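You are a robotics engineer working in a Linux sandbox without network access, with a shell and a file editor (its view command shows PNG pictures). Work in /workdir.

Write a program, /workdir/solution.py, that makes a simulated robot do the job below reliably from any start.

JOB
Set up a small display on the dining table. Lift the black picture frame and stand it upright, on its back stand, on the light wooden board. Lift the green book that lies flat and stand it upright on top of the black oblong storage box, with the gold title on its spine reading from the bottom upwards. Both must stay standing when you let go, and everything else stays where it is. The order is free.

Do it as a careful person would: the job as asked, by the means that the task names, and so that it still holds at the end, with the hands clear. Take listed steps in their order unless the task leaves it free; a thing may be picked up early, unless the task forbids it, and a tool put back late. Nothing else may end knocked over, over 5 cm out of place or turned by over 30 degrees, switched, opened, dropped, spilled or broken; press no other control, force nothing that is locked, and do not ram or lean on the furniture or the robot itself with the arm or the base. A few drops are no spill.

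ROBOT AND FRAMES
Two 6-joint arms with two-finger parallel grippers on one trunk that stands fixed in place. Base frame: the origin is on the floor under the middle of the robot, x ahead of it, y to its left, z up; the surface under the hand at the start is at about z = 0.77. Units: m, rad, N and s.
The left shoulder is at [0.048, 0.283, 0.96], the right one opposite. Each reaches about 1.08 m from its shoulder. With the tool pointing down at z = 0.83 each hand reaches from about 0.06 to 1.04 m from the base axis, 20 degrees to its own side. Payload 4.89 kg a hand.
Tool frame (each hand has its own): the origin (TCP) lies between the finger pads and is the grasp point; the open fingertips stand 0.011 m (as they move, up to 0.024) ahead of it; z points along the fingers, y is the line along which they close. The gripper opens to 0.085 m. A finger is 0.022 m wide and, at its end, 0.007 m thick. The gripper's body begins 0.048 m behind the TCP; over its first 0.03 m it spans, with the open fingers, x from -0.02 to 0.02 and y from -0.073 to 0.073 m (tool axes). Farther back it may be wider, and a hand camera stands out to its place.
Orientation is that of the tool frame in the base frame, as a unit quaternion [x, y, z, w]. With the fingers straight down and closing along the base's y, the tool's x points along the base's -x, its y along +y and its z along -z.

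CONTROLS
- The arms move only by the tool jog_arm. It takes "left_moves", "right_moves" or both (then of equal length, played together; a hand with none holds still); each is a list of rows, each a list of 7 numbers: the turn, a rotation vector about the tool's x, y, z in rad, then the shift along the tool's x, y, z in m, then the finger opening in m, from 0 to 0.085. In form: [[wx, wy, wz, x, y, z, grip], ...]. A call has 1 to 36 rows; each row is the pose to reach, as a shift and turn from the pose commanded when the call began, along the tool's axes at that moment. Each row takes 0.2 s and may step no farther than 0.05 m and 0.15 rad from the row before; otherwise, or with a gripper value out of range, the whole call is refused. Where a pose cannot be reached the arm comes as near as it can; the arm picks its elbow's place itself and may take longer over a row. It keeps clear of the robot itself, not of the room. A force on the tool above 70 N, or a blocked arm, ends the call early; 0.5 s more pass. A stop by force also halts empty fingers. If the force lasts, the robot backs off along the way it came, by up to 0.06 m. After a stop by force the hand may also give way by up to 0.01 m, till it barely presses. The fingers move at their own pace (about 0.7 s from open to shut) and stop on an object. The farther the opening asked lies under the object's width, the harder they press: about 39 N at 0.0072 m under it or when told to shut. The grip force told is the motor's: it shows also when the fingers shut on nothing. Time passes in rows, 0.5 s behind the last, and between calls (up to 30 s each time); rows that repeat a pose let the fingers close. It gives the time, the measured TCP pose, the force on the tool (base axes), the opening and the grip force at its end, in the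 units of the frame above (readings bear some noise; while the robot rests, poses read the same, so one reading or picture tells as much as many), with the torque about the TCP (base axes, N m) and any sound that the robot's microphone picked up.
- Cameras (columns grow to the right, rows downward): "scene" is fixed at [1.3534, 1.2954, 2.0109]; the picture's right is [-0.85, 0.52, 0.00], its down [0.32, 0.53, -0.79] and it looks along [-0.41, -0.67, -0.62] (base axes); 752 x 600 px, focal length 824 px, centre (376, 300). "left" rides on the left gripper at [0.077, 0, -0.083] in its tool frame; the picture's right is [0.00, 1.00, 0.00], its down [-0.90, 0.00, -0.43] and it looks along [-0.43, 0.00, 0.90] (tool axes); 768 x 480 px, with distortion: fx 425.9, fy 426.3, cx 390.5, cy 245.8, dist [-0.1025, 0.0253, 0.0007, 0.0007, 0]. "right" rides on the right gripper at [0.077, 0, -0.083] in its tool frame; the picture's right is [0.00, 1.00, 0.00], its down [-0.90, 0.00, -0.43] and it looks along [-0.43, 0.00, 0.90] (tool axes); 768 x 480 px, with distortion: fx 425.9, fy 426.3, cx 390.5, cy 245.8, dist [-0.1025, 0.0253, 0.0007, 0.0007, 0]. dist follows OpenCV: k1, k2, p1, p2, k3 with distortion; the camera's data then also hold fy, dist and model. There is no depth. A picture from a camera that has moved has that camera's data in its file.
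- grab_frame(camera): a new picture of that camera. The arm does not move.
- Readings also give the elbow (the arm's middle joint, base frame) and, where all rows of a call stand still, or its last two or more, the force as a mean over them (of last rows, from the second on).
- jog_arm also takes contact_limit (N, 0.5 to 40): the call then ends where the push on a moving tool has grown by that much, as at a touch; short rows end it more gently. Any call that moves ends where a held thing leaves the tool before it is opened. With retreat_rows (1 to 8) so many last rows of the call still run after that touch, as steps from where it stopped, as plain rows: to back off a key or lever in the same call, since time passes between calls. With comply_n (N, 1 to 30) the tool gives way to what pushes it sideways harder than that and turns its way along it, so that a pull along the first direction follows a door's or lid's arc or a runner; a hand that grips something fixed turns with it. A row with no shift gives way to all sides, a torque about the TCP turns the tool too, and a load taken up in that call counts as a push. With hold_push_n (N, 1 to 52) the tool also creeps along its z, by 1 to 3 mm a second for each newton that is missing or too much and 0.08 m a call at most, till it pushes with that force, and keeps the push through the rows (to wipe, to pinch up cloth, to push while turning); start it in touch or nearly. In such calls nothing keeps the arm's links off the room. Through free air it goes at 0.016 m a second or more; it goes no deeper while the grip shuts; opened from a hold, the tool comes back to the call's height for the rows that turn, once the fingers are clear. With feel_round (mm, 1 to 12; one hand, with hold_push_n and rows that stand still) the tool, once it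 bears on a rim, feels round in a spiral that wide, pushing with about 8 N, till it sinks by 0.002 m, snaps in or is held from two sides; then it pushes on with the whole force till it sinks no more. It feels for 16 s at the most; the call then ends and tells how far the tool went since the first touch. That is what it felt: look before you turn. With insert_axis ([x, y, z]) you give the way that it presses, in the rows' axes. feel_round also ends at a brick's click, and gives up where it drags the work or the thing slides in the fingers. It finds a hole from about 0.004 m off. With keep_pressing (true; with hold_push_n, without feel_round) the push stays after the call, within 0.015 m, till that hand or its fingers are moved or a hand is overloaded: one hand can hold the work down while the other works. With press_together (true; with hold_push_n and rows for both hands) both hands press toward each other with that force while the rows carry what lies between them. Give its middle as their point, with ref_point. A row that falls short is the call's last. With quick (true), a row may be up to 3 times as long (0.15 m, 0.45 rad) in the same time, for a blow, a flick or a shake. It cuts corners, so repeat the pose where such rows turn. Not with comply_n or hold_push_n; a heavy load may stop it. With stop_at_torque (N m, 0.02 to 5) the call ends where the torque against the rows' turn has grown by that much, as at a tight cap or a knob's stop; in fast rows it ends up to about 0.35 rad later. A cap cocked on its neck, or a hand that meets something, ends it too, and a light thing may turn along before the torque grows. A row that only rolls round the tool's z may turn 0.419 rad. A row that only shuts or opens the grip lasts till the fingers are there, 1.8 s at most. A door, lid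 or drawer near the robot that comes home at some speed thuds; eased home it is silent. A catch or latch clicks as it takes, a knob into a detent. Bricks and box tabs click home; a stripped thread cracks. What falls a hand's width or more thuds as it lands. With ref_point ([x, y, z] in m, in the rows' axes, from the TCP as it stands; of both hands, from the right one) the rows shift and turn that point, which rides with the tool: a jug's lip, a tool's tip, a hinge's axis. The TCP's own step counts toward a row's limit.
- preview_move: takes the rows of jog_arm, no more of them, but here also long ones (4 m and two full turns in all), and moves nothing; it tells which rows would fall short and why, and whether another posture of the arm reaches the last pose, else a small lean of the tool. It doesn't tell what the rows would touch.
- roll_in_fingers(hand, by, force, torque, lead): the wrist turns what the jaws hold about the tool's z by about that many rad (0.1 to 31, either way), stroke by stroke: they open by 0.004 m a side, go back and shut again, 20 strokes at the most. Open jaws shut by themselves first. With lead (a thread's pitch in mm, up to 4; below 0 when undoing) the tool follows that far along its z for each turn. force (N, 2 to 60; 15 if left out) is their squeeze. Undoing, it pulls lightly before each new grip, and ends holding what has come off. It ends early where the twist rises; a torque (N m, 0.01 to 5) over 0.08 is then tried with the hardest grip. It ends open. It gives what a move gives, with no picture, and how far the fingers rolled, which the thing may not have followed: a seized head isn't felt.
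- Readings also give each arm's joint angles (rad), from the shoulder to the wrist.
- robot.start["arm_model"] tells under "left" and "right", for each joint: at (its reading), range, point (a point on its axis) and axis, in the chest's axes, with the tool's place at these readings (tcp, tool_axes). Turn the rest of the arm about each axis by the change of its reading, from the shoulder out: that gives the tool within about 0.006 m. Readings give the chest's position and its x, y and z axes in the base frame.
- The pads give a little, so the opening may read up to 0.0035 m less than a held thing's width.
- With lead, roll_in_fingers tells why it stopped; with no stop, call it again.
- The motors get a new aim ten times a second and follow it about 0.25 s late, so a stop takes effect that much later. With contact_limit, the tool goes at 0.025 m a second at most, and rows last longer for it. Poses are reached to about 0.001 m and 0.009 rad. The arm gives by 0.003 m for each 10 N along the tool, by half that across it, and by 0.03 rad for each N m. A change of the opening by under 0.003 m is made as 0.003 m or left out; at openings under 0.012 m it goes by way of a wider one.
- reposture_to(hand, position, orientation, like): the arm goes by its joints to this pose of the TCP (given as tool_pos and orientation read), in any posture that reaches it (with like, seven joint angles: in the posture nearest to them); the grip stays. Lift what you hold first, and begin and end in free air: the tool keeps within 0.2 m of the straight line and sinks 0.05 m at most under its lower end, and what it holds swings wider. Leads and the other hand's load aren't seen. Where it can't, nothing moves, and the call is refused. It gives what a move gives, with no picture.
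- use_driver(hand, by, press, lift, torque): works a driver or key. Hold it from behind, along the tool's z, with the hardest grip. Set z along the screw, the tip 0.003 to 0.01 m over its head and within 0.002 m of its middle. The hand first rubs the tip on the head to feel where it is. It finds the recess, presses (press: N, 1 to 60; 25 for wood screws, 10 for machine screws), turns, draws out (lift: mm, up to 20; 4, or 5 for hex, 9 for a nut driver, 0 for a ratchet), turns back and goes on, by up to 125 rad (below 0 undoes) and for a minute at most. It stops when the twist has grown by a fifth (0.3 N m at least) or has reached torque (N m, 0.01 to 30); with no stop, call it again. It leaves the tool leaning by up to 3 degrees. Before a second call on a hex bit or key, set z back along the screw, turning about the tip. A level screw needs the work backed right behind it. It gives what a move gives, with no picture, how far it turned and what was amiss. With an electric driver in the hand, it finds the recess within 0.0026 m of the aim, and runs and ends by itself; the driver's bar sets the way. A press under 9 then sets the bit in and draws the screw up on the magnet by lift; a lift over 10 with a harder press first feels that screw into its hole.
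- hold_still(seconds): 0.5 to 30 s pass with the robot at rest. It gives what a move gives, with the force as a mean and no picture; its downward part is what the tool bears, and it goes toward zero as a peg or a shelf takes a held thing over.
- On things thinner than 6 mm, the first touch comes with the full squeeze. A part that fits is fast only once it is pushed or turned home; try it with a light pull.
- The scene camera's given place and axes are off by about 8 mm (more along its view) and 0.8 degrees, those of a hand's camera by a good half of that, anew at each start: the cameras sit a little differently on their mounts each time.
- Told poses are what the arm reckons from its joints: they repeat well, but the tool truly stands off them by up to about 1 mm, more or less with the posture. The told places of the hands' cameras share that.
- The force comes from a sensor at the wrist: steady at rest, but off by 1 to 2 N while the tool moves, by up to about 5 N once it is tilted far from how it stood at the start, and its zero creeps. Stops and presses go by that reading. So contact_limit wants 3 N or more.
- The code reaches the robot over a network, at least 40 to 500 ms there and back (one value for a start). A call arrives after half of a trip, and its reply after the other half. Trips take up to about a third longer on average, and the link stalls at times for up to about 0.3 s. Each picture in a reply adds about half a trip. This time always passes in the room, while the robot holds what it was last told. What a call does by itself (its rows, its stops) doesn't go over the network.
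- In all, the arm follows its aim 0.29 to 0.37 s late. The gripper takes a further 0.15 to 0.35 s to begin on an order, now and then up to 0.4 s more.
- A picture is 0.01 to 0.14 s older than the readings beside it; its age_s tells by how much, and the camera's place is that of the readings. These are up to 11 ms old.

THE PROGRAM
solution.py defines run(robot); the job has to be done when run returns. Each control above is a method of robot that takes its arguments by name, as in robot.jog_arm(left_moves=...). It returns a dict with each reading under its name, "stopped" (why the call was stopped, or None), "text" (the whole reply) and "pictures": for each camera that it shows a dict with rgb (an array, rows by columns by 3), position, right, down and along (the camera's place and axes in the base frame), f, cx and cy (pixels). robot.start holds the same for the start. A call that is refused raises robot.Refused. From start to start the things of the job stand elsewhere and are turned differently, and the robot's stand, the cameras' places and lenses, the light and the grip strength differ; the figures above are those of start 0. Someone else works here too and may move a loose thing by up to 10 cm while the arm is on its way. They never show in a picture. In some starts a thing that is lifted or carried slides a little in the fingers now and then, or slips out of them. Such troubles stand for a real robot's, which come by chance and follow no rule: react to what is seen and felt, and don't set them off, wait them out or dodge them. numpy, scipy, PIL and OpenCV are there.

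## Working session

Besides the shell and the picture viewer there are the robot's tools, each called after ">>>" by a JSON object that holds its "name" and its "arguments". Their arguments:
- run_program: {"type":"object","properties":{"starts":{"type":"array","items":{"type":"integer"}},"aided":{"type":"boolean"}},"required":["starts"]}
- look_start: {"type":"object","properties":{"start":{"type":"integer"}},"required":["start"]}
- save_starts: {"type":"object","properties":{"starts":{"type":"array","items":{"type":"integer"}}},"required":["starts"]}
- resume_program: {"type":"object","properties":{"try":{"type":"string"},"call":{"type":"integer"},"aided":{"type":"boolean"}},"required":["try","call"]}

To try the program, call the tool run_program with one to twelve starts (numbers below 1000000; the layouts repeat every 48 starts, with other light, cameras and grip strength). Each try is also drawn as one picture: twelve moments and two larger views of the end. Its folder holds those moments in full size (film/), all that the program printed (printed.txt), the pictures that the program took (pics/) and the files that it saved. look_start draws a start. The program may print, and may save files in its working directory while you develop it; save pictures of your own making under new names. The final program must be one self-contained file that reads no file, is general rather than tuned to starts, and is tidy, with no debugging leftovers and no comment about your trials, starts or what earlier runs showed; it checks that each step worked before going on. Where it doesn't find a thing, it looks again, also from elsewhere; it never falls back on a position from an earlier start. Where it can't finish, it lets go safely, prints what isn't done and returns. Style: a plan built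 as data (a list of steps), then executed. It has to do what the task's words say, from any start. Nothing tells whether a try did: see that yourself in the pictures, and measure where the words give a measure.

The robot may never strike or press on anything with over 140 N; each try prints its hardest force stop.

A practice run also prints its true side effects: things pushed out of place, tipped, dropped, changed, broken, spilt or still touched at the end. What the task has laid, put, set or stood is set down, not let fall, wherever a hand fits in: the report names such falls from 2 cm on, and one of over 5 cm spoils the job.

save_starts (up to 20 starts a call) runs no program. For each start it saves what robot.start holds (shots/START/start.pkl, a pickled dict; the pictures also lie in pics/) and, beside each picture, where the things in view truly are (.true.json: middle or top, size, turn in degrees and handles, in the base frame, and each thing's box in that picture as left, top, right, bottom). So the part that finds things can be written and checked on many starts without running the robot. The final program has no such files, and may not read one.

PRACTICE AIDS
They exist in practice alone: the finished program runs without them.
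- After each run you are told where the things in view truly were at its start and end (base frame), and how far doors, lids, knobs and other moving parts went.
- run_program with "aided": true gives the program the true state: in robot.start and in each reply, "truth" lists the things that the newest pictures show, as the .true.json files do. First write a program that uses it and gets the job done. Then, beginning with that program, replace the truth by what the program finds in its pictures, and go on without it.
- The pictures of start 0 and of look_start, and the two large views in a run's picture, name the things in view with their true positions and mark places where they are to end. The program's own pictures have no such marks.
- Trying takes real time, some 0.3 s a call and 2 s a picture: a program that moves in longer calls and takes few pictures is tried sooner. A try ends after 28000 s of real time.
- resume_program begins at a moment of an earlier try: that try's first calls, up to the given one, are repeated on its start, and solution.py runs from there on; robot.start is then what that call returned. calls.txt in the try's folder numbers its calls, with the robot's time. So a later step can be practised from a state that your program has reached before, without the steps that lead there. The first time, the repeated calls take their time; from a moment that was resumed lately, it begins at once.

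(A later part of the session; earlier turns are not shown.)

```bash
cd /workdir && sed -n 1,420p solution.py
```

```text
"""Stand the picture frame on the board, and the book on the storage box with its title reading upward.

The things are found by fitting their outlines to the pictures of all three cameras, and are looked at again
before each move that depends on them. PLAN, at the end of the file, lists the steps.
"""
import itertools
from collections import namedtuple

import cv2
import numpy as np
from scipy.linalg import block_diag
from scipy.spatial.transform import Rotation

X, Y, UP = np.eye(3)
TABLE_Z = 0.77
TABLE_MIDDLE = np.array([0.74, -0.1, 0.8])
OPEN = 0.085


# ---------------------------------------------------------------- geometry

def pose(rotation=np.eye(3), place=(0, 0, 0)):
    result = np.eye(4)
    result[:3, :3], result[:3, 3] = rotation, place
    return result


def shift(offset):
    return pose(place=offset)


def turn(axis, angle, about=(0, 0, 0)):
    rotation = Rotation.from_rotvec(np.asarray(axis, float) * angle).as_matrix()
    return pose(rotation, about - rotation @ about)


def inverse(p):
    return pose(p[:3, :3].T, -p[:3, :3].T @ p[:3, 3])


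def apply(p, points):
    """Carry points (k, 3) by one pose or by a stack of poses."""
    return np.asarray(points, float) @ np.swapaxes(p[..., :3, :3], -1, -2) + p[..., None, :3, 3]


def unit(v):
    return v / np.maximum(np.linalg.norm(v, axis=-1, keepdims=True), 1e-12)


def rotvec(p):
    return Rotation.from_matrix(p[..., :3, :3]).as_rotvec()


def gap(a, b):
    """Distance and angle between two poses."""
    return np.linalg.norm(a[:3, 3] - b[:3, 3]), np.linalg.norm(rotvec(inverse(a) @ b))


def differ(a, b, distance, angle):
    return bool((np.array(gap(a, b)) > (distance, angle)).any())


def line(a, b, step=0.015, swing=0.06):
    """Poses from a (left out) straight to b."""
    distance, angle = gap(a, b)
    count = max(1, int(np.ceil(max(distance / step, angle / swing))))
    t = np.arange(1, count + 1)[:, None] / count
    result = np.tile(np.eye(4), (count, 1, 1))
    result[:, :3, :3] = a[:3, :3] @ Rotation.from_rotvec(t * rotvec(inverse(a) @ b)).as_matrix()
    result[:, :3, 3] = a[:3, 3] + t * (b[:3, 3] - a[:3, 3])
    return result


def polyline(*poses):
    return np.concatenate([poses[0][None]] + [line(a, b) for a, b in zip(poses, poses[1:])])


def filled(rows, step):
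    """Rows of numbers with as many more between them as keep each change under the step."""
    return np.vstack([rows[0]] + [np.linspace(a, b, int(np.abs((b - a) / step).max()) + 2)[1:]
                                  for a, b in zip(rows, rows[1:])])


def backed(tool, distance):
    return tool @ shift((0, 0, -distance))


def raised(p, height):
    return shift(UP * height) @ p


def heading(p):
    return np.arctan2(p[1, 0], p[0, 0])


def standing(x, y, z, yaw):
    return shift((x, y, z)) @ turn(UP, yaw)


def wrap(angle):
    return (angle + np.pi) % (2 * np.pi) - np.pi


def from_corner(a, b):
    """Signed distance from a square corner, given those from its two sides."""
    return np.hypot(np.maximum(a, 0), np.maximum(b, 0)) + np.minimum(np.maximum(a, b), 0)


class Block(namedtuple("Block", "pose half girth", defaults=(0.0,))):
    """A box, widened by girth round its own z: with no half width, a cylinder."""

    def distance(self, points):
        """From the surface to each point; below zero inside."""
        out = np.abs((points - self.pose[:3, 3]) @ self.pose[:3, :3]) - self.half
        return from_corner(from_corner(out[..., 0], out[..., 1]) - self.girth, out[..., 2])

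    def moved(self, p):
        return self._replace(pose=p @ self.pose)

    def corners(self):
        return apply(self.pose, np.array(list(itertools.product((-1, 1), repeat=3))) * self.half)

    def lattice(self, spacing=0.035):
        axes = [np.linspace(-h, h, int(np.ceil(2 * h / spacing)) + 1) for h in self.half]
        return apply(self.pose, list(itertools.product(*axes)))


def block(low, high):
    low, high = np.array(low, float), np.array(high, float)
    return Block(shift((low + high) / 2), (high - low) / 2)


# ---------------------------------------------------------------- the things
# Each has its origin in the middle of its underside as it stands, z up, x along its width.
# The frame's back stand points along its +y. The book's title reads along its +z.

FRAME_HEIGHT, FRAME_DEPTH, FRAME_THICK = 0.33, 0.122, 0.022
BOOK_HEIGHT, BOOK_THICK = 0.2, 0.026
BOARD_TOP, BOX_TOP, CANISTER_TOP = 0.02, 0.125, 0.15
TOPS = {"board": BOARD_TOP, "box": BOX_TOP, "canister": CANISTER_TOP}
SHAPES = {
    "frame": [block((-0.145, -FRAME_THICK / 2, 0), (0.145, FRAME_THICK / 2, FRAME_HEIGHT)),
              block((-0.06, FRAME_THICK / 2, 0), (0.06, FRAME_DEPTH - FRAME_THICK / 2, 0.008))],
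    "book": [block((-0.075, -BOOK_THICK / 2, 0), (0.075, BOOK_THICK / 2, BOOK_HEIGHT))],
    "board": [block((-0.15, -0.1, 0), (0.15, 0.1, BOARD_TOP))],
    "box": [block((-0.145, -0.12, 0), (0.145, 0.12, BOX_TOP))],
    "canister": [Block(shift(UP * CANISTER_TOP / 2), UP * CANISTER_TOP / 2, 0.05)],
}
# Other furniture stands beside the table, so the arms keep out of there.
BESIDE_TABLE = [block((0.62, 0.6, 0), (2, 2, 1.07)), block((0.35, 0.74, 0), (2, 2, 1.4)),
                block((-1, -2, 0), (2, -0.95, 2.5))]


def solids(world, without=()):
    return [part.moved(place) for name, place in world.items() if name not in without for part in SHAPES[name]]


def corners(name, place):
    return apply(place, np.concatenate([part.corners() for part in SHAPES[name]]))


def middle(name, place):
    return (place @ SHAPES[name][0].pose)[:3, 3]


def underside(name, place):
    return corners(name, place)[:, 2].min()


def half_turned(name, place, axis):
    return place @ turn(axis, np.pi, SHAPES[name][0].pose[:3, 3])


def lookalikes(name, place):
    """All the poses at which a thing has the same outline."""
    axes = {"frame": [], "book": [X, Y, UP]}.get(name, [UP])
    return [place] + [half_turned(name, place, axis) for axis in axes]


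def overhang(points, base, place):
    """How far each point stands out over the rim of a base, seen from above."""
    body = SHAPES[base][0]
    return (np.abs(apply(inverse(place), points)[:, :2]) - body.half[:2] - body.girth).max(1)


def lies_on_canister(world):
    book = world["book"]
    return "canister" in world and book[2, 2] < 0.5 and abs(underside("book", book) - TABLE_Z - CANISTER_TOP) < 0.01


def settled(name, place, world):
    """The pose set exactly on the level that the thing rests on; None if it leans or hangs."""
    axis, centre = np.abs(place[2, :3]).argmax(), middle(name, place)
    lean = np.cross(place[:3, axis] * np.sign(place[2, axis]), UP)
    place = turn(lean, 1, centre) @ place
    levels = [0, CANISTER_TOP] if name == "book" else [0]
    levels += [top for base, top in TOPS.items() if base in world and overhang(centre, base, world[base])[0] < 0]
    rise = min(TABLE_Z + np.array(levels) - underside(name, place), key=abs)
    return raised(place, rise) if np.linalg.norm(lean) < 0.045 and abs(rise) < 0.007 else None


# ---------------------------------------------------------------- the arms' shape and reach

ROBOT_STAND = [block((-0.14, -0.58, 0.7), (0.2, 0.58, 0.80)),
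               Block(shift((-0.07, 0, 1.4)), np.array([0, 0, 0.7]), 0.04)]
# With the wrist straighter than this, the tool's pose hardly fixes the joints.
BENT = 0.36


def bent(q, side):
    """The same joint angles with the wrist just safely bent to one side."""
    return np.where(np.arange(6) == 4, np.copysign(BENT + 0.1, side), q)


def hand_spheres(opening):
    """Centres (tool frame) and radii of spheres that cover the gripper and its camera."""
    spheres = [(0, 0, z, 0.044) for z in (-0.20, -0.16, -0.122)]
    spheres += [(0.085, 0, -0.095, 0.022), (0.055, 0, -0.112, 0.014), (-0.044, 0, -0.107, 0.028),
                (0, 0, -0.07, 0.024)]
    for side in (-1, 1):
        spheres += [(0, side * 0.032, -0.075, 0.024), (0, side * (0.03 + 0.27 * opening), -0.062, 0.022),
                    (0, side * (0.012 + opening / 2), -0.034, 0.019),
                    (0, side * (0.006 + opening / 2), -0.012, 0.013),
                    (0, side * (0.003 + opening / 2), 0.008 - 0.09 * opening, 0.012)]
    spheres = np.array(spheres)
    return spheres[:, :3], spheres[:, 3]


class Arm:
    """Closed-form kinematics of one arm. The right arm is worked out as a mirrored left one."""

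    def __init__(self, name, start):
        model = start["arm_model"][name]
        points, axes, limits = (np.delete(np.array(model[key], float), 2, 0) for key in ("point", "axis", "range"))
        self.mirror = np.array([1, 1 if name == "left" else -1, 1.0])
        self.shoulder = points[0] + start["chest position"]
        self.base = self.shoulder * self.mirror
        self.low, self.high = limits[:, 0] + 0.04, limits[:, 1] - 0.04
        # The elbow is never quite straight, and neither it nor the wrist folds so far that the arm meets itself.
        self.low[2], self.high[2], self.low[4], self.high[4] = 0.12, 2.735, -2.58, 2.58
        self.upper = np.linalg.norm(np.cross(points[2] - points[1], axes[1]))
        self.fore = np.linalg.norm(np.cross(points[3] - points[2], axes[1]))
        self.inset = abs((points[4] - points[0]) @ axes[1])
        self.wrist = np.linalg.norm(points[5] - points[4] - ((points[5] - points[4]) @ axes[5]) * axes[5])
        self.hand = abs((model["tcp"] - points[4]) @ axes[5])

    def _chain(self, q):
        q1, q2, q3, q4, q5, q6 = np.atleast_2d(q).T[..., None]
        out, side = np.cos(q1) * X - np.sin(q1) * Y, np.sin(q1) * X + np.cos(q1) * Y
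        pitch = q2 + q3 - q4
        along, across = np.cos(pitch) * out - np.sin(pitch) * UP, np.sin(pitch) * out + np.cos(pitch) * UP
        elbow = self.base + self.upper * (np.sin(q2) * out + np.cos(q2) * UP)
        wrist = elbow + self.fore * (np.sin(q2 + q3) * out + np.cos(q2 + q3) * UP)
        centre = wrist - self.inset * side + self.wrist * along
        z = -np.cos(q5) * side - np.sin(q5) * across
        x = -np.cos(q6) * along + np.sin(q6) * np.cross(z, along)
        tool = np.tile(np.eye(4), (len(z), 1, 1))
        tool[:, :3, :3] = np.stack([x, np.cross(z, x), z], -1) * np.outer(self.mirror, self.mirror)
        tool[:, :3, 3] = (centre + self.hand * z) * self.mirror
        return tool, side, elbow, wrist, centre, along, z

    def tool(self, q):
        return self._chain(q)[0].reshape(np.shape(q)[:-1] + (4, 4))

    def outreach(self, q):
        """How far the wrist stands out from the arm's upright axis."""
        _, side, _, _, centre, _, _ = self._chain(q)
        return ((centre - self.base) * np.cross(side, UP)).sum(1)

    def joints(self, tools, bend):
        """Joint angles for a stack of tool poses, the wrist bent one way (+1) or the other; NaN out of reach."""
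        rotation = tools[:, :3, :3] * np.outer(self.mirror, self.mirror)
        x, z = rotation[:, :, 0], rotation[:, :, 2]
        centre = tools[:, :3, 3] * self.mirror - self.hand * z - self.base
        with np.errstate(invalid="ignore", divide="ignore"):
            q1 = -np.arctan2(centre[:, 1], centre[:, 0]) - np.arcsin(self.inset / np.hypot(*centre[:, :2].T))
            out = np.outer(np.cos(q1), X) - np.outer(np.sin(q1), Y)
            q5 = bend * np.arccos(np.clip(-(z * np.cross(UP, out)).sum(1), -1, 1))
            pitch = np.arctan2(-bend * (z * out).sum(1), -bend * z[:, 2])
            along = np.cos(pitch)[:, None] * out - np.outer(np.sin(pitch), UP)
            wrist = centre - self.wrist * along
            ahead, above = (wrist * out).sum(1), wrist[:, 2]
            q3 = np.arccos((ahead ** 2 + above ** 2 - self.upper ** 2 - self.fore ** 2) / (2 * self.upper * self.fore))
            q2 = np.arctan2(ahead, above) - np.arctan2(self.fore * np.sin(q3), self.upper + self.fore * np.cos(q3))
            q4 = (q2 + q3 - pitch - self.low[3]) % (2 * np.pi) + self.low[3]
            q6 = np.arctan2((x * np.cross(z, along)).sum(1), -(x * along).sum(1))
        q = np.stack([q1, q2, q3, q4, q5, q6], 1)
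        q[~((q > self.low) & (q < self.high)).all(1)] = np.nan
        return q

    def spheres(self, q, opening):
        """Tool poses, and the centres, radii and link numbers of spheres that cover the arm."""
        tool, side, elbow, wrist, centre, along, z = self._chain(q)
        base = self.base + 0 * side
        capsules = [(0, base - 0.1 * UP, base + 0.015 * UP, 0.064, 3),
                    (0, base - 0.05 * side, base - 0.155 * side, 0.062, 3),
                    (1, base - 0.138 * side, elbow - 0.138 * side, 0.052, 10),
                    (2, elbow - 0.147 * side, elbow - 0.01 * side, 0.058, 4),
                    (3, elbow - 0.007 * side, wrist - 0.007 * side, 0.042, 11),
                    (4, wrist + 0.013 * side, wrist - self.inset * side, 0.043, 5),
                    (4, centre - 0.115 * along, centre, 0.043, 4),
                    (5, centre - 0.02 * z, centre + 0.02 * z, 0.043, 2)]
        centres = [np.stack([a + t * (b - a) for t in np.linspace(0, 1, n)], 1) * self.mirror
                   for _, a, b, _, n in capsules]
        radii = [np.full(n, radius) for _, _, _, radius, n in capsules]
        links = [np.full(n, link) for link, _, _, _, n in capsules]
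        on_hand, hand_radii = hand_spheres(opening)
        return (tool, np.concatenate(centres + [apply(tool, on_hand)], 1),
                np.concatenate(radii + [hand_radii]), np.concatenate(links + [np.full(len(on_hand), 6)]))


def sphere_gap(centres_a, radii_a, centres_b, radii_b):
    squares = ((centres_a ** 2).sum(-1)[..., :, None] + (centres_b ** 2).sum(-1)[..., None, :]
               - 2 * centres_a @ np.swapaxes(centres_b, -1, -2))
    return (np.sqrt(np.maximum(squares, 0)) - radii_a[:, None] - radii_b).min((-1, -2))


class Space:
    """The room that one arm has among the obstacles and the other arm, with a load (tool-frame blocks) or none."""

    def __init__(self, arm, obstacles, other, opening=OPEN, load=(), floor=TABLE_Z):
        self.arm, self.obstacles, self.other = arm, obstacles + ROBOT_STAND + BESIDE_TABLE, other
        self.opening, self.floor = opening, floor
        self.load = np.concatenate([part.lattice() for part in load]) if load else np.zeros((0, 3))

    def clearance(self, q):
        """Least gap at each row of joint angles."""
        tool, centres, radii, links = self.arm.spheres(q, self.opening)
        centres = np.concatenate([centres, apply(tool, self.load)], 1)
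        radii, links = np.append(radii, np.zeros(len(self.load))), np.append(links, np.full(len(self.load), 7))
        moving, moving_radii = centres[:, links > 0], radii[links > 0]
        gaps = [(moving[..., 2] - moving_radii - self.floor).min(1), self.arm.outreach(q) - 0.06,
                sphere_gap(moving, moving_radii, *self.other) - 0.02]
        gaps += [(obstacle.distance(moving) - moving_radii).min(1) for obstacle in self.obstacles]
        for far, near in ((links >= 4, links <= 1), (links >= 6, np.isin(links, (2, 3))), (links == 7, links == 4)):
            if far.any():
                gaps.append(sphere_gap(centres[:, far], radii[far], centres[:, near], radii[near]))
        return np.min(gaps, 0)

    def follows(self, tools, bend, margin):
        """Joint angles along tool poses, or None if the arm can't follow them smoothly and keep the margin."""
        q = self.arm.joints(tools, bend)
        if np.isnan(q).any() or (np.abs(q[:, 4]) < BENT).any() or (np.abs(np.diff(q, axis=0)) > 0.4).any():
            return None
        return q if self.clearance(q).min() >= margin else None

    def leads_on(self, tools, bend, margin):
        """The same from where the arm is: if that is tight already, the way need only get no tighter."""
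        start = self.arm.joints(tools[:1], bend)
        if np.isnan(start).any():
            return None
        return self.follows(tools, bend, min(margin, self.clearance(start)[0] - 0.003))

    @staticmethod
    def legs(stations):
        """The stations of a way, with more of them so that a straight wrist is passed by that joint alone."""
        result = [stations[0]]
        for a, b in zip(stations, stations[1:]):
            if a[4] * b[4] < 0:
                crossing = a + (b - a) * a[4] / (a[4] - b[4])
                result += [bent(crossing, a[4]), bent(crossing, b[4])]
            result.append(b)
        return result

    def free(self, a, b, margin):
        if min(abs(a[4]), abs(b[4])) < BENT:
            return False
        q = filled(self.legs([a, b]), 0.04)
        return self.clearance(q[::5]).min() >= margin and self.clearance(q).min() >= margin

    def route(self, a, b, margin=0.03, tries=1500):
        """Joint-space stations of a free way from a to b (two trees grown toward each other), or None."""
        if abs(a[4]) < BENT:
            a = max(bent(a, 1), bent(a, -1), key=lambda q: min(margin, self.clearance(q)[0]) + 0.001 * q[4] * b[4])
        margin = min(margin, self.clearance([a, b]).min() - 0.003)
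        if self.free(a, b, margin):
            return self.legs([a, b])
        rng = np.random.default_rng(0)
        low = np.maximum(np.minimum(a, b) - 0.8, self.arm.low)
        high = np.minimum(np.maximum(a, b) + 0.8, self.arm.high)
        trees = [[[a]], [[b]]]
        for count in range(tries):
            grown, other = trees[count % 2], trees[1 - count % 2]
            aim = rng.uniform(low, high) if rng.random() < 0.5 else a + rng.random() * (b - a) + rng.normal(0, 0.4, 6)
            aim = np.clip(aim, low, high)
            way = min(grown, key=lambda w: np.linalg.norm(w[-1] - aim))
            new = way[-1] + (aim - way[-1]) * min(1, 0.6 / np.linalg.norm(aim - way[-1]))
            if not self.free(way[-1], new, margin):
                continue
            grown.append(way + [new])
            rest = min(other, key=lambda w: np.linalg.norm(w[-1] - new))
            if self.free(new, rest[-1], margin):
                whole = grown[-1] + rest[::-1]
                return self._shortened(self.legs(whole[::-1] if count % 2 else whole), margin, rng)
        return None

    def _shortened(self, stations, margin, rng):
        for _ in range(40):
            i, j = sorted(rng.choice(len(stations) - 1, 2, replace=False))
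            a = stations[i] + rng.random() * (stations[i + 1] - stations[i])
            b = stations[j] + rng.random() * (stations[j + 1] - stations[j])
            if self.free(a, b, margin):
                stations = stations[:i + 1] + self.legs([a, b]) + stations[j + 1:]
        kept = [0]
        while kept[-1] < len(stations) - 1:
            i = kept[-1]
            kept.append(next((j for j in range(len(stations) - 1, i + 1, -1)
                              if self.free(stations[i], stations[j], margin)), i + 1))
        return self.legs([stations[i] for i in kept])


# ---------------------------------------------------------------- moving the robot

Pace = namedtuple("Pace", "step swing")
BRISK, STEADY, GENTLE, CREEP = Pace(0.04, 0.12), Pace(0.018, 0.075), Pace(0.01, 0.04), Pace(0.004, 0.04)
OTHER = {"left": "right", "right": "left"}
ASTRAY = "the arm left its way"


class Trouble(Exception):
```

```bash
cd /workdir && sed -n 420,850p solution.py
```

```text
class Trouble(Exception):
    """A step did not work out; the message says how."""


class DeadEnd(Trouble):
    """Trouble that trying again wouldn't help."""


def camera_pose(picture):
    axes = np.column_stack([picture[key] for key in ("right", "down", "along")])
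    return pose(Rotation.from_matrix(axes).as_matrix(), picture["position"])


class Rig:
    """The robot with its latest readings, moved along paths of joint angles."""

    def __init__(self, robot):
        self.robot, self.reading = robot, robot.start
        self.arms = {hand: Arm(hand, robot.start) for hand in ("left", "right")}
        self.opening = dict.fromkeys(self.arms, OPEN)
        self.mounts = {hand: inverse(self.tool(hand)) @ camera_pose(robot.start["pictures"][hand]) for hand in OTHER}

    def tool(self, hand):
        return pose(Rotation.from_quat(self.reading[hand + "_orientation"]).as_matrix(),
                    self.reading[hand + "_tool_pos"])

    def joints(self, hand):
        return np.delete(self.reading[hand + "_joint angles"], 2)

    def bend(self, hand):
        return 1 if self.joints(hand)[4] > 0 else -1

    def width(self, hand):
        return self.reading[hand + "_gripper_width"]

    def spheres(self, hand):
        _, centres, radii, _ = self.arms[hand].spheres(self.joints(hand), self.width(hand))
        return centres[0], radii

    def all_spheres(self):
        return [np.concatenate(column) for column in zip(*map(self.spheres, self.arms))]

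    def pictures(self, cameras):
        return {camera: self.robot.grab_frame(camera=camera)["pictures"][camera] for camera in cameras}

    def rest(self, seconds):
        self.reading = self.robot.hold_still(seconds=seconds)

    def _jog(self, hand, tools, openings=None, **options):
        relative = inverse(self.tool(hand)) @ tools
        if openings is None:
            openings = np.full(len(tools), self.opening[hand])
        rows = np.column_stack([rotvec(relative), relative[:, :3, 3], openings])
        try:
            self.reading = self.robot.jog_arm(**{hand + "_moves": rows.tolist()}, **options)
        except self.robot.Refused as refusal:
            raise Trouble(f"a move of the {hand} arm was refused: {refusal}") from refusal
        return self.reading["stopped"]

    def follow(self, hand, q, pace, **options):
        """Run along joint angles. Returns why it stopped early, or None."""
        q = filled(np.vstack([self.joints(hand), q]), 0.02)
        straight = np.abs(q[:, 4]) < 0.2
        cuts = np.union1d(np.flatnonzero(np.diff(straight)) + 1, [0, len(q) - 1])
        for begin, end in zip(cuts, cuts[1:]):
            if straight[begin] and self._swing(hand, q[end]):
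                stopped = self.reading["stopped"] or self._astray(hand, q[end])
            else:
                stopped = self._glide(hand, q[begin:end + 1], pace, **options)
            if stopped:
                return stopped
        return None

    def _swing(self, hand, q):
        """Go by the joints, as is needed where the wrist passes straight. False if that is refused."""
        tool = self.arms[hand].tool(q)
        try:
            self.reading = self.robot.reposture_to(
                hand=hand, position=tool[:3, 3].tolist(), like=np.insert(q, 2, 0).tolist(),
                orientation=Rotation.from_matrix(tool[:3, :3]).as_quat().tolist())
        except self.robot.Refused:
            return False
        return True

    def _glide(self, hand, q, pace, **options):
        """Go by tool poses, in as few calls as it takes, each easing in and out."""
        arm = self.arms[hand]
        q = filled(np.vstack([self.joints(hand), q]), 0.02)
        tools = arm.tool(q)
        steps = np.linalg.inv(tools[:-1]) @ tools[1:]
        rows = np.max([np.linalg.norm(steps[:, :3, 3], axis=1) / pace.step,
                       np.linalg.norm(rotvec(steps), axis=1) / pace.swing,
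                       np.abs(np.diff(q, axis=0)).max(1) / (1.3 * pace.swing)], 0)
        clock = np.concatenate([[0], np.cumsum(rows + 1e-6)])
        cuts = np.linspace(0, clock[-1], int(clock[-1] / 32) + 2)
        for begin, end in zip(cuts, cuts[1:]):
            count = int(np.ceil(end - begin)) + 2
            speed = np.minimum(np.minimum(np.arange(1, count + 1), np.arange(count, 0, -1)) / 3, 1)
            moments = begin + (end - begin) * np.cumsum(speed) / speed.sum()
            aims = np.column_stack([np.interp(moments, clock, angle) for angle in q.T])
            if stopped := self._jog(hand, arm.tool(aims), **options) or self._astray(hand, aims[-1]):
                return stopped
        return None

    def _astray(self, hand, q):
        off = np.abs(self.joints(hand) - q).max() > 0.25 or gap(self.tool(hand), self.arms[hand].tool(q))[0] > 0.015
        return ASTRAY if off else None

    def straight(self, hand, *tools):
        """Joint angles along straight ways from here through tool poses, or None if the arm doesn't reach."""
        q = self.arms[hand].joints(polyline(self.tool(hand), *tools), self.bend(hand))
        return None if np.isnan(q).any() else q

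    def set_fingers(self, hand, opening, rows=1):
        """Bring the fingers to an opening, spread over so many rows, and let them settle."""
        ramp = np.linspace(self.width(hand), opening, rows + 1)[1:]
        self.opening[hand] = opening
        openings = np.clip(np.concatenate([ramp, [opening] * 2]), 0, OPEN)
        self._jog(hand, np.tile(self.tool(hand), (len(openings), 1, 1)), openings)


# ---------------------------------------------------------------- planning the handling

# How far in from a thing's edge it is gripped: deep where there is room, so that it can slide without falling.
SHALLOW, DEEP = 0.021, 0.034
SKIM = 0.008
# The frame is carried leaning forward a little: were it to land on its stand first, that would pitch it over.
BOW = turn(X, 0.035)
MARGIN = 0.012

# key: which of the grips it is; enter: joint angles from the waiting pose to the thing; grip: the tool's pose in the
# thing's frame once the fingers are shut; tip: joint angles that tilt the thing first, the fingers narrowed round it;
# short: how far the thing has yet to be drawn into the hand for that grip.
Pick = namedtuple("Pick", "key enter grip tip narrow short", defaults=(None, None, 0.0))


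def pinch(place, slant, roll):
    """Tool pose that closes across a thing's y and points down its z, slanted toward its x."""
    y, z = roll * Y, np.sin(slant) * X - np.cos(slant) * UP
    return pose(np.stack([np.cross(y, z), y, z], 1), place)


def top_grips(height, deepest=DEEP):
    """Grips over the middle of the top edge: from anywhere else a thing would swivel between the pads."""
    for slant in (0, 5, -5, 10, -10, 15, -15, 22, -22, 30, -30, 37, -37):
        angle = np.radians(slant)
        depth = np.clip(0.048 * np.cos(angle) - 0.02 * abs(np.sin(angle)) - 0.005, SHALLOW, deepest)
        for roll in (1, -1):
            if abs(slant) < 25 or roll * slant < 0:
                yield (slant, roll), pinch(UP * (height - depth), angle, roll)


def straddling_width(tool):
    """Opening at which fingers that lean across the frame's top bar are clear of it (tool in its frame), or None."""
    for opening in np.arange(FRAME_THICK, OPEN - 0.004, 0.002):
        tip = 0.024 - 0.013 * (opening / OPEN) ** 2
        pads = apply(tool, list(itertools.product((-0.011, 0.011), (-opening / 2, opening / 2),
                                                  np.linspace(-0.045, tip, 16))))
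        if np.abs(pads[pads[:, 2] < FRAME_HEIGHT, 1]).min() > FRAME_THICK / 2 + 0.003:
            return opening + 0.004
    return None


class Planner:
    """Ways for one hand to handle one thing, in the world as last seen. Where there is none, a method gives None."""

    def __init__(self, rig, world, hand, name=None):
        self.world, self.name, self.arm, self.other = world, name, rig.arms[hand], rig.spheres(OTHER[hand])
        self.room = Space(self.arm, solids(world), self.other)
        self.around = Space(self.arm, solids(world, (name,)), self.other)

    def laden(self, grip, floor=TABLE_Z, without=()):
        load = [part.moved(inverse(grip)) for part in SHAPES[self.name]]
        return Space(self.arm, solids(self.world, (self.name, *without)), self.other, 0.025, load, floor)

    def homeward(self, place):
        return unit((self.arm.shoulder - place[:3, 3]) * (1, 1, 0))

    def plain_pick(self, key, place, grip, bend=1, back_off=0.07):
        enter = self.around.follows(polyline(backed(place @ grip, back_off), place @ grip), bend, MARGIN)
        return None if enter is None else Pick(key, enter, grip)

    def leaves(self, tool, bend):
        """Joint angles that take the open hand off the thing."""
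        for distance, onward in itertools.product((0.07, 0.045, 0.038), (self.homeward(tool) + 0.3 * UP, UP)):
            clear = backed(tool, distance / max(-tool[2, 2], 0.8))
            way = self.around.leads_on(polyline(tool, clear, shift(0.05 * onward) @ clear), bend, MARGIN)
            if way is not None:
                return way
        return None

    def stands(self, goal, grip):
        """Whether the thing can be let down on a goal, and left there."""
        tool = goal @ grip
        down = self.around.follows(polyline(raised(tool, self.hover(grip)), tool), 1, MARGIN)
        return down is not None and self.leaves(tool, 1) is not None


class FramePlanner(Planner):
    """The frame is taken by its top bar and carried upright, a little higher than the board."""

    @staticmethod
    def hover(grip):
        """Height over the board: so low that a frame which slides meets the table while the fingers still flank it."""
        return np.clip(FRAME_HEIGHT - grip[2, 3] - 0.004, 0.02, 0.03)

    def tipping_picks(self, key, grip, lean):
        """For a frame too far off for an upright hand: straddle its top bar leaning, then tip it toward the robot."""
        frame = self.world["frame"]
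        side = np.sign(self.homeward(frame) @ frame[:3, 1])
        edge = Y * (FRAME_DEPTH - FRAME_THICK / 2 if side > 0 else -FRAME_THICK / 2)
        leaning = turn(X, -side * lean, grip[:3, 3]) @ grip
        enter = self.around.follows(polyline(raised(backed(frame @ leaning, 0.05), 0.03), frame @ leaning), 1, MARGIN)
        if enter is None or (narrow := straddling_width(leaning)) is None:
            return
        for tilt in np.radians(np.arange(5, 31, 3)):
            tools = [frame @ turn(X, -side * tilt * t, edge) @ turn(X, -side * lean * (1 - t), grip[:3, 3]) @ grip
                     for t in np.linspace(0, 1, 25)]
            if (tip := self.around.follows(np.array(tools), 1, MARGIN)) is not None:
                yield Pick(key, enter, grip, tip, narrow)

    def picks(self, leans, favourite):
        grips = {(slant, roll, lean): grip for lean in leans
                 for (slant, roll), grip in top_grips(FRAME_HEIGHT, DEEP if lean < 20 else SHALLOW)}
        for key in sorted(grips, key=lambda k: (k != favourite, abs(k[0]) + 2 * k[2] + 20 * (k[2] > 0))):
            if key[2]:
                yield from itertools.islice(self.tipping_picks(key, grips[key], np.radians(key[2])), 3)
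            elif pick := self.plain_pick(key, self.world["frame"], grips[key]):
                yield pick

    def pick(self, favourite=None, leans=(0, 10, 18, 26, 34, 42)):
        """The most upright grip with which the frame can be brought all the way."""
        for pick in itertools.islice(self.picks(leans, favourite), 60):
            lift = self.lift(self.arm.tool((pick.enter if pick.tip is None else pick.tip)[-1]), pick.grip)
            if lift is not None and lift[:, 2].min() > 0.2 and self.carry(self.arm.tool(lift[-1]), pick.grip, 14):
                return pick
        return None

    def corner_pick(self, favourite=None):
        """A grip on the nearer top corner, by which the frame can be drawn along its own width."""
        frame = self.world["frame"]
        side = np.sign(self.homeward(frame) @ frame[:3, 0])
        keys = sorted((k for k in itertools.product((35, 45, 55, 65), (side, -side)) if k[0] > 0),
                      key=lambda k: k != favourite)
        for slant, roll in keys:
            grip = pinch((side * 0.12, 0, FRAME_HEIGHT - SHALLOW), np.radians(-side * slant), roll)
            pick = self.plain_pick((slant, roll), frame, grip, back_off=0.08)
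            if pick and pick.enter[:, 2].min() > 0.25 and self.drawing(frame @ grip, grip) is not None:
                return pick
        return None

    def drawing(self, tool, grip):
        """Joint angles that draw the frame by its corner, raised a little, to where an upright hand gets at it."""
        frame, space = tool @ inverse(grip), self.laden(grip, TABLE_Z - 0.03)
        for slants, distance in itertools.product((16, 31), np.arange(0.06, 0.32, 0.03)):
            move = shift(np.sign(grip[0, 3]) * distance * frame[:3, 0])
            picks = (self.plain_pick(key, move @ frame, top) for key, top in top_grips(FRAME_HEIGHT)
                     if abs(key[0]) < slants)
            if any(pick and pick.enter[:, 2].min() > 0.4 for pick in picks):
                tools = polyline(tool, raised(tool, SKIM), raised(move @ tool, SKIM), move @ tool)
                way = space.leads_on(tools, 1, 0.02)
                if way is not None and self.leaves(move @ tool, 1) is not None:
                    return way
        return None

    def lift(self, tool, grip):
        """Joint angles up to the height for carrying. A tilted frame can't stand, so it is righted first, low down."""
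        frame, space = tool @ inverse(grip), self.laden(grip, TABLE_Z - 0.03)
        level, height = underside("frame", frame), TABLE_Z + BOARD_TOP + self.hover(grip)
        for skim, veer, distance in itertools.product((level + SKIM, height), (0, 0.5, -0.5), np.arange(0, 0.31, 0.02)):
            x, y, _ = frame[:3, 3] + apply(turn(UP, veer), distance * self.homeward(frame))[0]
            upright = standing(x, y, height, heading(frame)) @ BOW
            if not self.arm.joints((upright @ grip)[None], 1)[0, 2] > 0.25:
                continue
            frames = [raised(place, skim - underside("frame", place)) for place in polyline(frame, upright)]
            way = space.leads_on(polyline(tool, *(np.array(frames) @ grip), upright @ grip), 1, MARGIN)
            if way is not None:
                return way
        return None

    def refuge(self, origin):
        """Where the held frame can be put down again: right under it, unless that is astride the board's rim."""
        frame = self.world["frame"]
        place = standing(*frame[:2, 3], TABLE_Z, heading(frame))
        points = apply(place, np.concatenate([part.lattice(0.02) for part in SHAPES["frame"]]))
        out = overhang(points, "board", self.world["board"])
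        is_down = not differ(frame, place, 0.005, 0.05)
        return place if is_down or out.min() > 0.008 or out.max() < 0.005 else None

    def carry(self, tool, grip, tries=40):
        """From the lifted frame: joint angles to just over the board, and the frame's goal on it."""
        frame, space, rng = tool @ inverse(grip), self.laden(grip, without=["board"]), np.random.default_rng(0)
        hover, ends = self.hover(grip), []
        lifted = raised(tool, max(0.0, TABLE_Z + BOARD_TOP + hover - underside("frame", frame)))
        for half_turn in (0, np.pi):
            goal = self.world["board"] @ turn(UP, half_turn) @ shift((0, (FRAME_THICK - FRAME_DEPTH) / 2, BOARD_TOP))
            if self.stands(goal, grip):
                # Of the two ways round, only one may stay within the range of the last joint.
                short = wrap(heading(goal) - heading(frame))
                ends += [(goal, swing) for swing in (short, short - np.sign(short) * 2 * np.pi) if abs(swing) < 4.8]
        here = np.append(frame[:2, 3], heading(frame))
        for attempt, (goal, swing) in itertools.product(range(tries), sorted(ends, key=lambda end: abs(end[1]))):
            # It is drawn in before it is turned, so that it sweeps nothing that stands farther out on the table.
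            last = np.append(goal[:2, 3], here[2] + swing)
            first = here + (last - here) * (0.35, 0.35, 0)
            height = hover + (0.17 if attempt > 0.7 * tries else 0)
            if attempt:
                # Detours stay over the table, and no farther out than the frame has been.
                low = np.minimum(np.minimum(here, last)[:2], (0.45, -0.35))
                first[:2] = np.clip(first[:2] + rng.normal(0, 0.06, 2), low, (max(here[0] - 0.08, 0.8), 0.3))
                last[:2] = np.clip(last[:2] + rng.normal(0, 0.1, 2), low, (0.85, 0.3))
            stations = [standing(x, y, goal[2, 3] + height, yaw) for x, y, yaw in np.linspace(first, last, 4)]
            tools = polyline(lifted, *(np.array(stations + [raised(goal, height), raised(goal, hover)]) @ BOW @ grip))
            way = space.leads_on(tools, 1, 0.025 if attempt < tries / 2 else MARGIN)
            if way is not None:
                return way, goal
        return None


class BookPlanner(Planner):
    """The book is taken by the end that is to be its top. Its width stays level, so its weight never twists it."""

    @staticmethod
    def hover(grip):
        return 0.045

    def goals(self, grip):
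        """Upright places on the box within reach, the most central and square ones first, with what each costs."""
        x, y, yaw = np.array(list(itertools.product(np.arange(-0.1, 0.101, 0.02), np.arange(-0.08, 0.081, 0.02),
                                                    np.radians(np.arange(0, 360, 15))))).T
        (long, short, _), (wide, thick, _) = SHAPES["box"][0].half, SHAPES["book"][0].half
        cos, sin = np.abs(np.cos(yaw)), np.abs(np.sin(yaw))
        rim = np.minimum(long - np.abs(x) - wide * cos - thick * sin, short - np.abs(y) - wide * sin - thick * cos)
        goals = np.tile(np.eye(4), (len(x), 1, 1))
        goals[:, :3, :3] = Rotation.from_rotvec(np.outer(yaw, UP)).as_matrix()
        goals[:, :3, 3] = np.column_stack([x, y, np.full(len(x), BOX_TOP)])
        goals = self.world["box"] @ goals
        elbow = self.arm.joints(raised(goals @ grip, self.hover(grip) + 0.01), 1)[:, 2]
        cost = (np.hypot(x, y) + 0.015 * (cos * sin > 0.01) + 3 * np.maximum(0.04 - rim, 0)
                + 0.1 * np.maximum(0.45 - elbow, 0))
        usable = np.flatnonzero((rim > 0.022) & ~np.isnan(elbow))
        return [(cost[i], goals[i]) for i in usable[np.argsort(cost[usable])]]

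    @staticmethod
    def attitude(tool, grip):
        """The gripped book as (x, y, z of the grip, heading of its width, its tilt about that)."""
        book = tool @ inverse(grip)
        unturned = turn(UP, -heading(book)) @ book
        return np.append(tool[:3, 3], [heading(book), np.arctan2(unturned[2, 1], unturned[2, 2])])

    @staticmethod
    def level_way(grip, *attitudes):
        steps = filled(attitudes, np.array([0.015, 0.015, 0.015, 0.05, 0.05]))
        return np.array([standing(*step[:4]) @ turn(X, step[4]) @ pose(grip[:3, :3]) for step in steps])

    def bend(self, tool):
        """A hand that points about level reaches so near a book only with its wrist bent back."""
        return 1 if tool[2, 2] < -0.5 else -1

    def wrist_flip(self, tool, grip, rng):
        """One try at joint angles that bring the wrist over from bent back to bent forward."""
        space = self.laden(grip)
        roll = self.arm.joints(tool[None], -1)[0, 5]
        q1, q2, q3, crossing, last = rng.uniform((-0.45, -0.45, 1.5, 0.8, 0), (0.35, 0.35, 2.4, np.pi / 2, 0.5))
        stations = [(np.pi / 2, -0.8), (crossing, -BENT - 0.1), (crossing, BENT + 0.1), (last, 0.8)]
        q = np.array([(q1, q2, q3, q2 + q3 - pitch, q5, roll + np.pi / 2 - pitch) for pitch, q5 in stations])
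        q = filled(q, 0.05)
        # The last joint is set so that the book's width stays level.
        for _ in range(4):
            slope = [(self.arm.tool(q + nudge * np.eye(6)[5]) @ inverse(grip))[:, 2, 0] for nudge in (0, 1e-3)]
            q[:, 5] -= np.clip(1e-3 * slope[0] / (slope[1] - slope[0]), -0.5, 0.5)
        if not ((q > self.arm.low) & (q < self.arm.high)).all() or np.abs(np.diff(q, axis=0)).max() > 0.15:
            return None
        if space.clearance(q).min() < 0.035:
            return None
        here, there = self.attitude(tool, grip), self.attitude(self.arm.tool(q[0]), grip)
        there[3] = here[3] + wrap(there[3] - here[3])
        way = space.leads_on(self.level_way(grip, here, there), -1, 0.03)
        return None if way is None or np.abs(way[-1] - q[0]).max() > 0.15 else np.vstack([way, q[1:]])

    def effort(self, q):
        """Low for a way that stays low, ends near the box and keeps well clear of everything."""
        places = self.arm.tool(q)[:, :3, 3]
        return (2 * places[:, 2].max() + np.linalg.norm(places[-1, :2] - self.world["box"][:2, 3])
                - 2 * min(0.08, self.around.clearance(q[-40:]).min()))

    def approach(self, tool, grip, goals):
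        """From a tool pose with the wrist bent forward: joint angles to just over a goal, and that goal."""
        space, here = self.laden(grip), self.attitude(tool, grip)
        ranked = sorted(goals[:60], key=lambda g: g[0] + 0.012 * abs(wrap(heading(g[1]) - here[3])))
        for cost, goal in ranked[:8]:
            if cost > goals[0][0] + 0.04 or not self.stands(goal, grip):
                continue
            there = self.attitude(raised(goal @ grip, self.hover(grip)), grip)
            there[3] = here[3] + wrap(there[3] - here[3])
            hanging = here + (there - here) * (0.5, 0.5, 0, 0.5, 1)
            hanging[2] = max(there[2] + 0.02, min(here[2], there[2] + 0.1))
            for stations in ([hanging], []) if abs(here[4]) > 0.2 else ([], [hanging]):
                if (way := space.leads_on(self.level_way(grip, here, *stations, there), 1, 0.03)) is not None:
                    return way, goal
        return None

    def lift(self, tool, grip):
        """Joint angles straight up, till the book is higher than both what it rested on and the box."""
        rise = self.hover(grip) + max(0.0, TABLE_Z + BOX_TOP - underside("book", tool @ inverse(grip)))
        return self.around.leads_on(polyline(tool, raised(tool, rise)), self.bend(tool), 0.005)

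    def refuge(self, origin):
        """Where the lifted book can be put down again: where it was taken from, while it is still near."""
        return origin if gap(origin, self.world["book"])[0] < 0.08 else None

    def carry(self, tool, grip, tries=150):
        """From the lifted book: joint angles to just over the box, and the book's goal on it."""
        goals, rng = self.goals(grip), np.random.default_rng(0)
        if self.bend(tool) > 0:
            return self.approach(tool, grip, goals)
        flips = (self.wrist_flip(tool, grip, rng) for _ in range(tries if goals else 0))
        for flip in sorted(itertools.islice((q for q in flips if q is not None), 30), key=self.effort):
            if found := self.approach(self.arm.tool(flip[-1]), grip, goals):
                return np.vstack([flip, found[0]]), found[1]
        return None

    def shortfall(self, grip):
        """How far short of a grip the fingers have to stop, because the canister under the book is in their way."""
        if not lies_on_canister(self.world):
            return 0.0
        book = self.world["book"]
        outreach = ((book @ grip)[:3, 3] - self.world["canister"][:3, 3]) @ book[:3, 2]
        return np.clip(BOOK_HEIGHT / 2 - SHALLOW - outreach, 0, DEEP - SHALLOW)

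    def pick(self, favourite=None):
```

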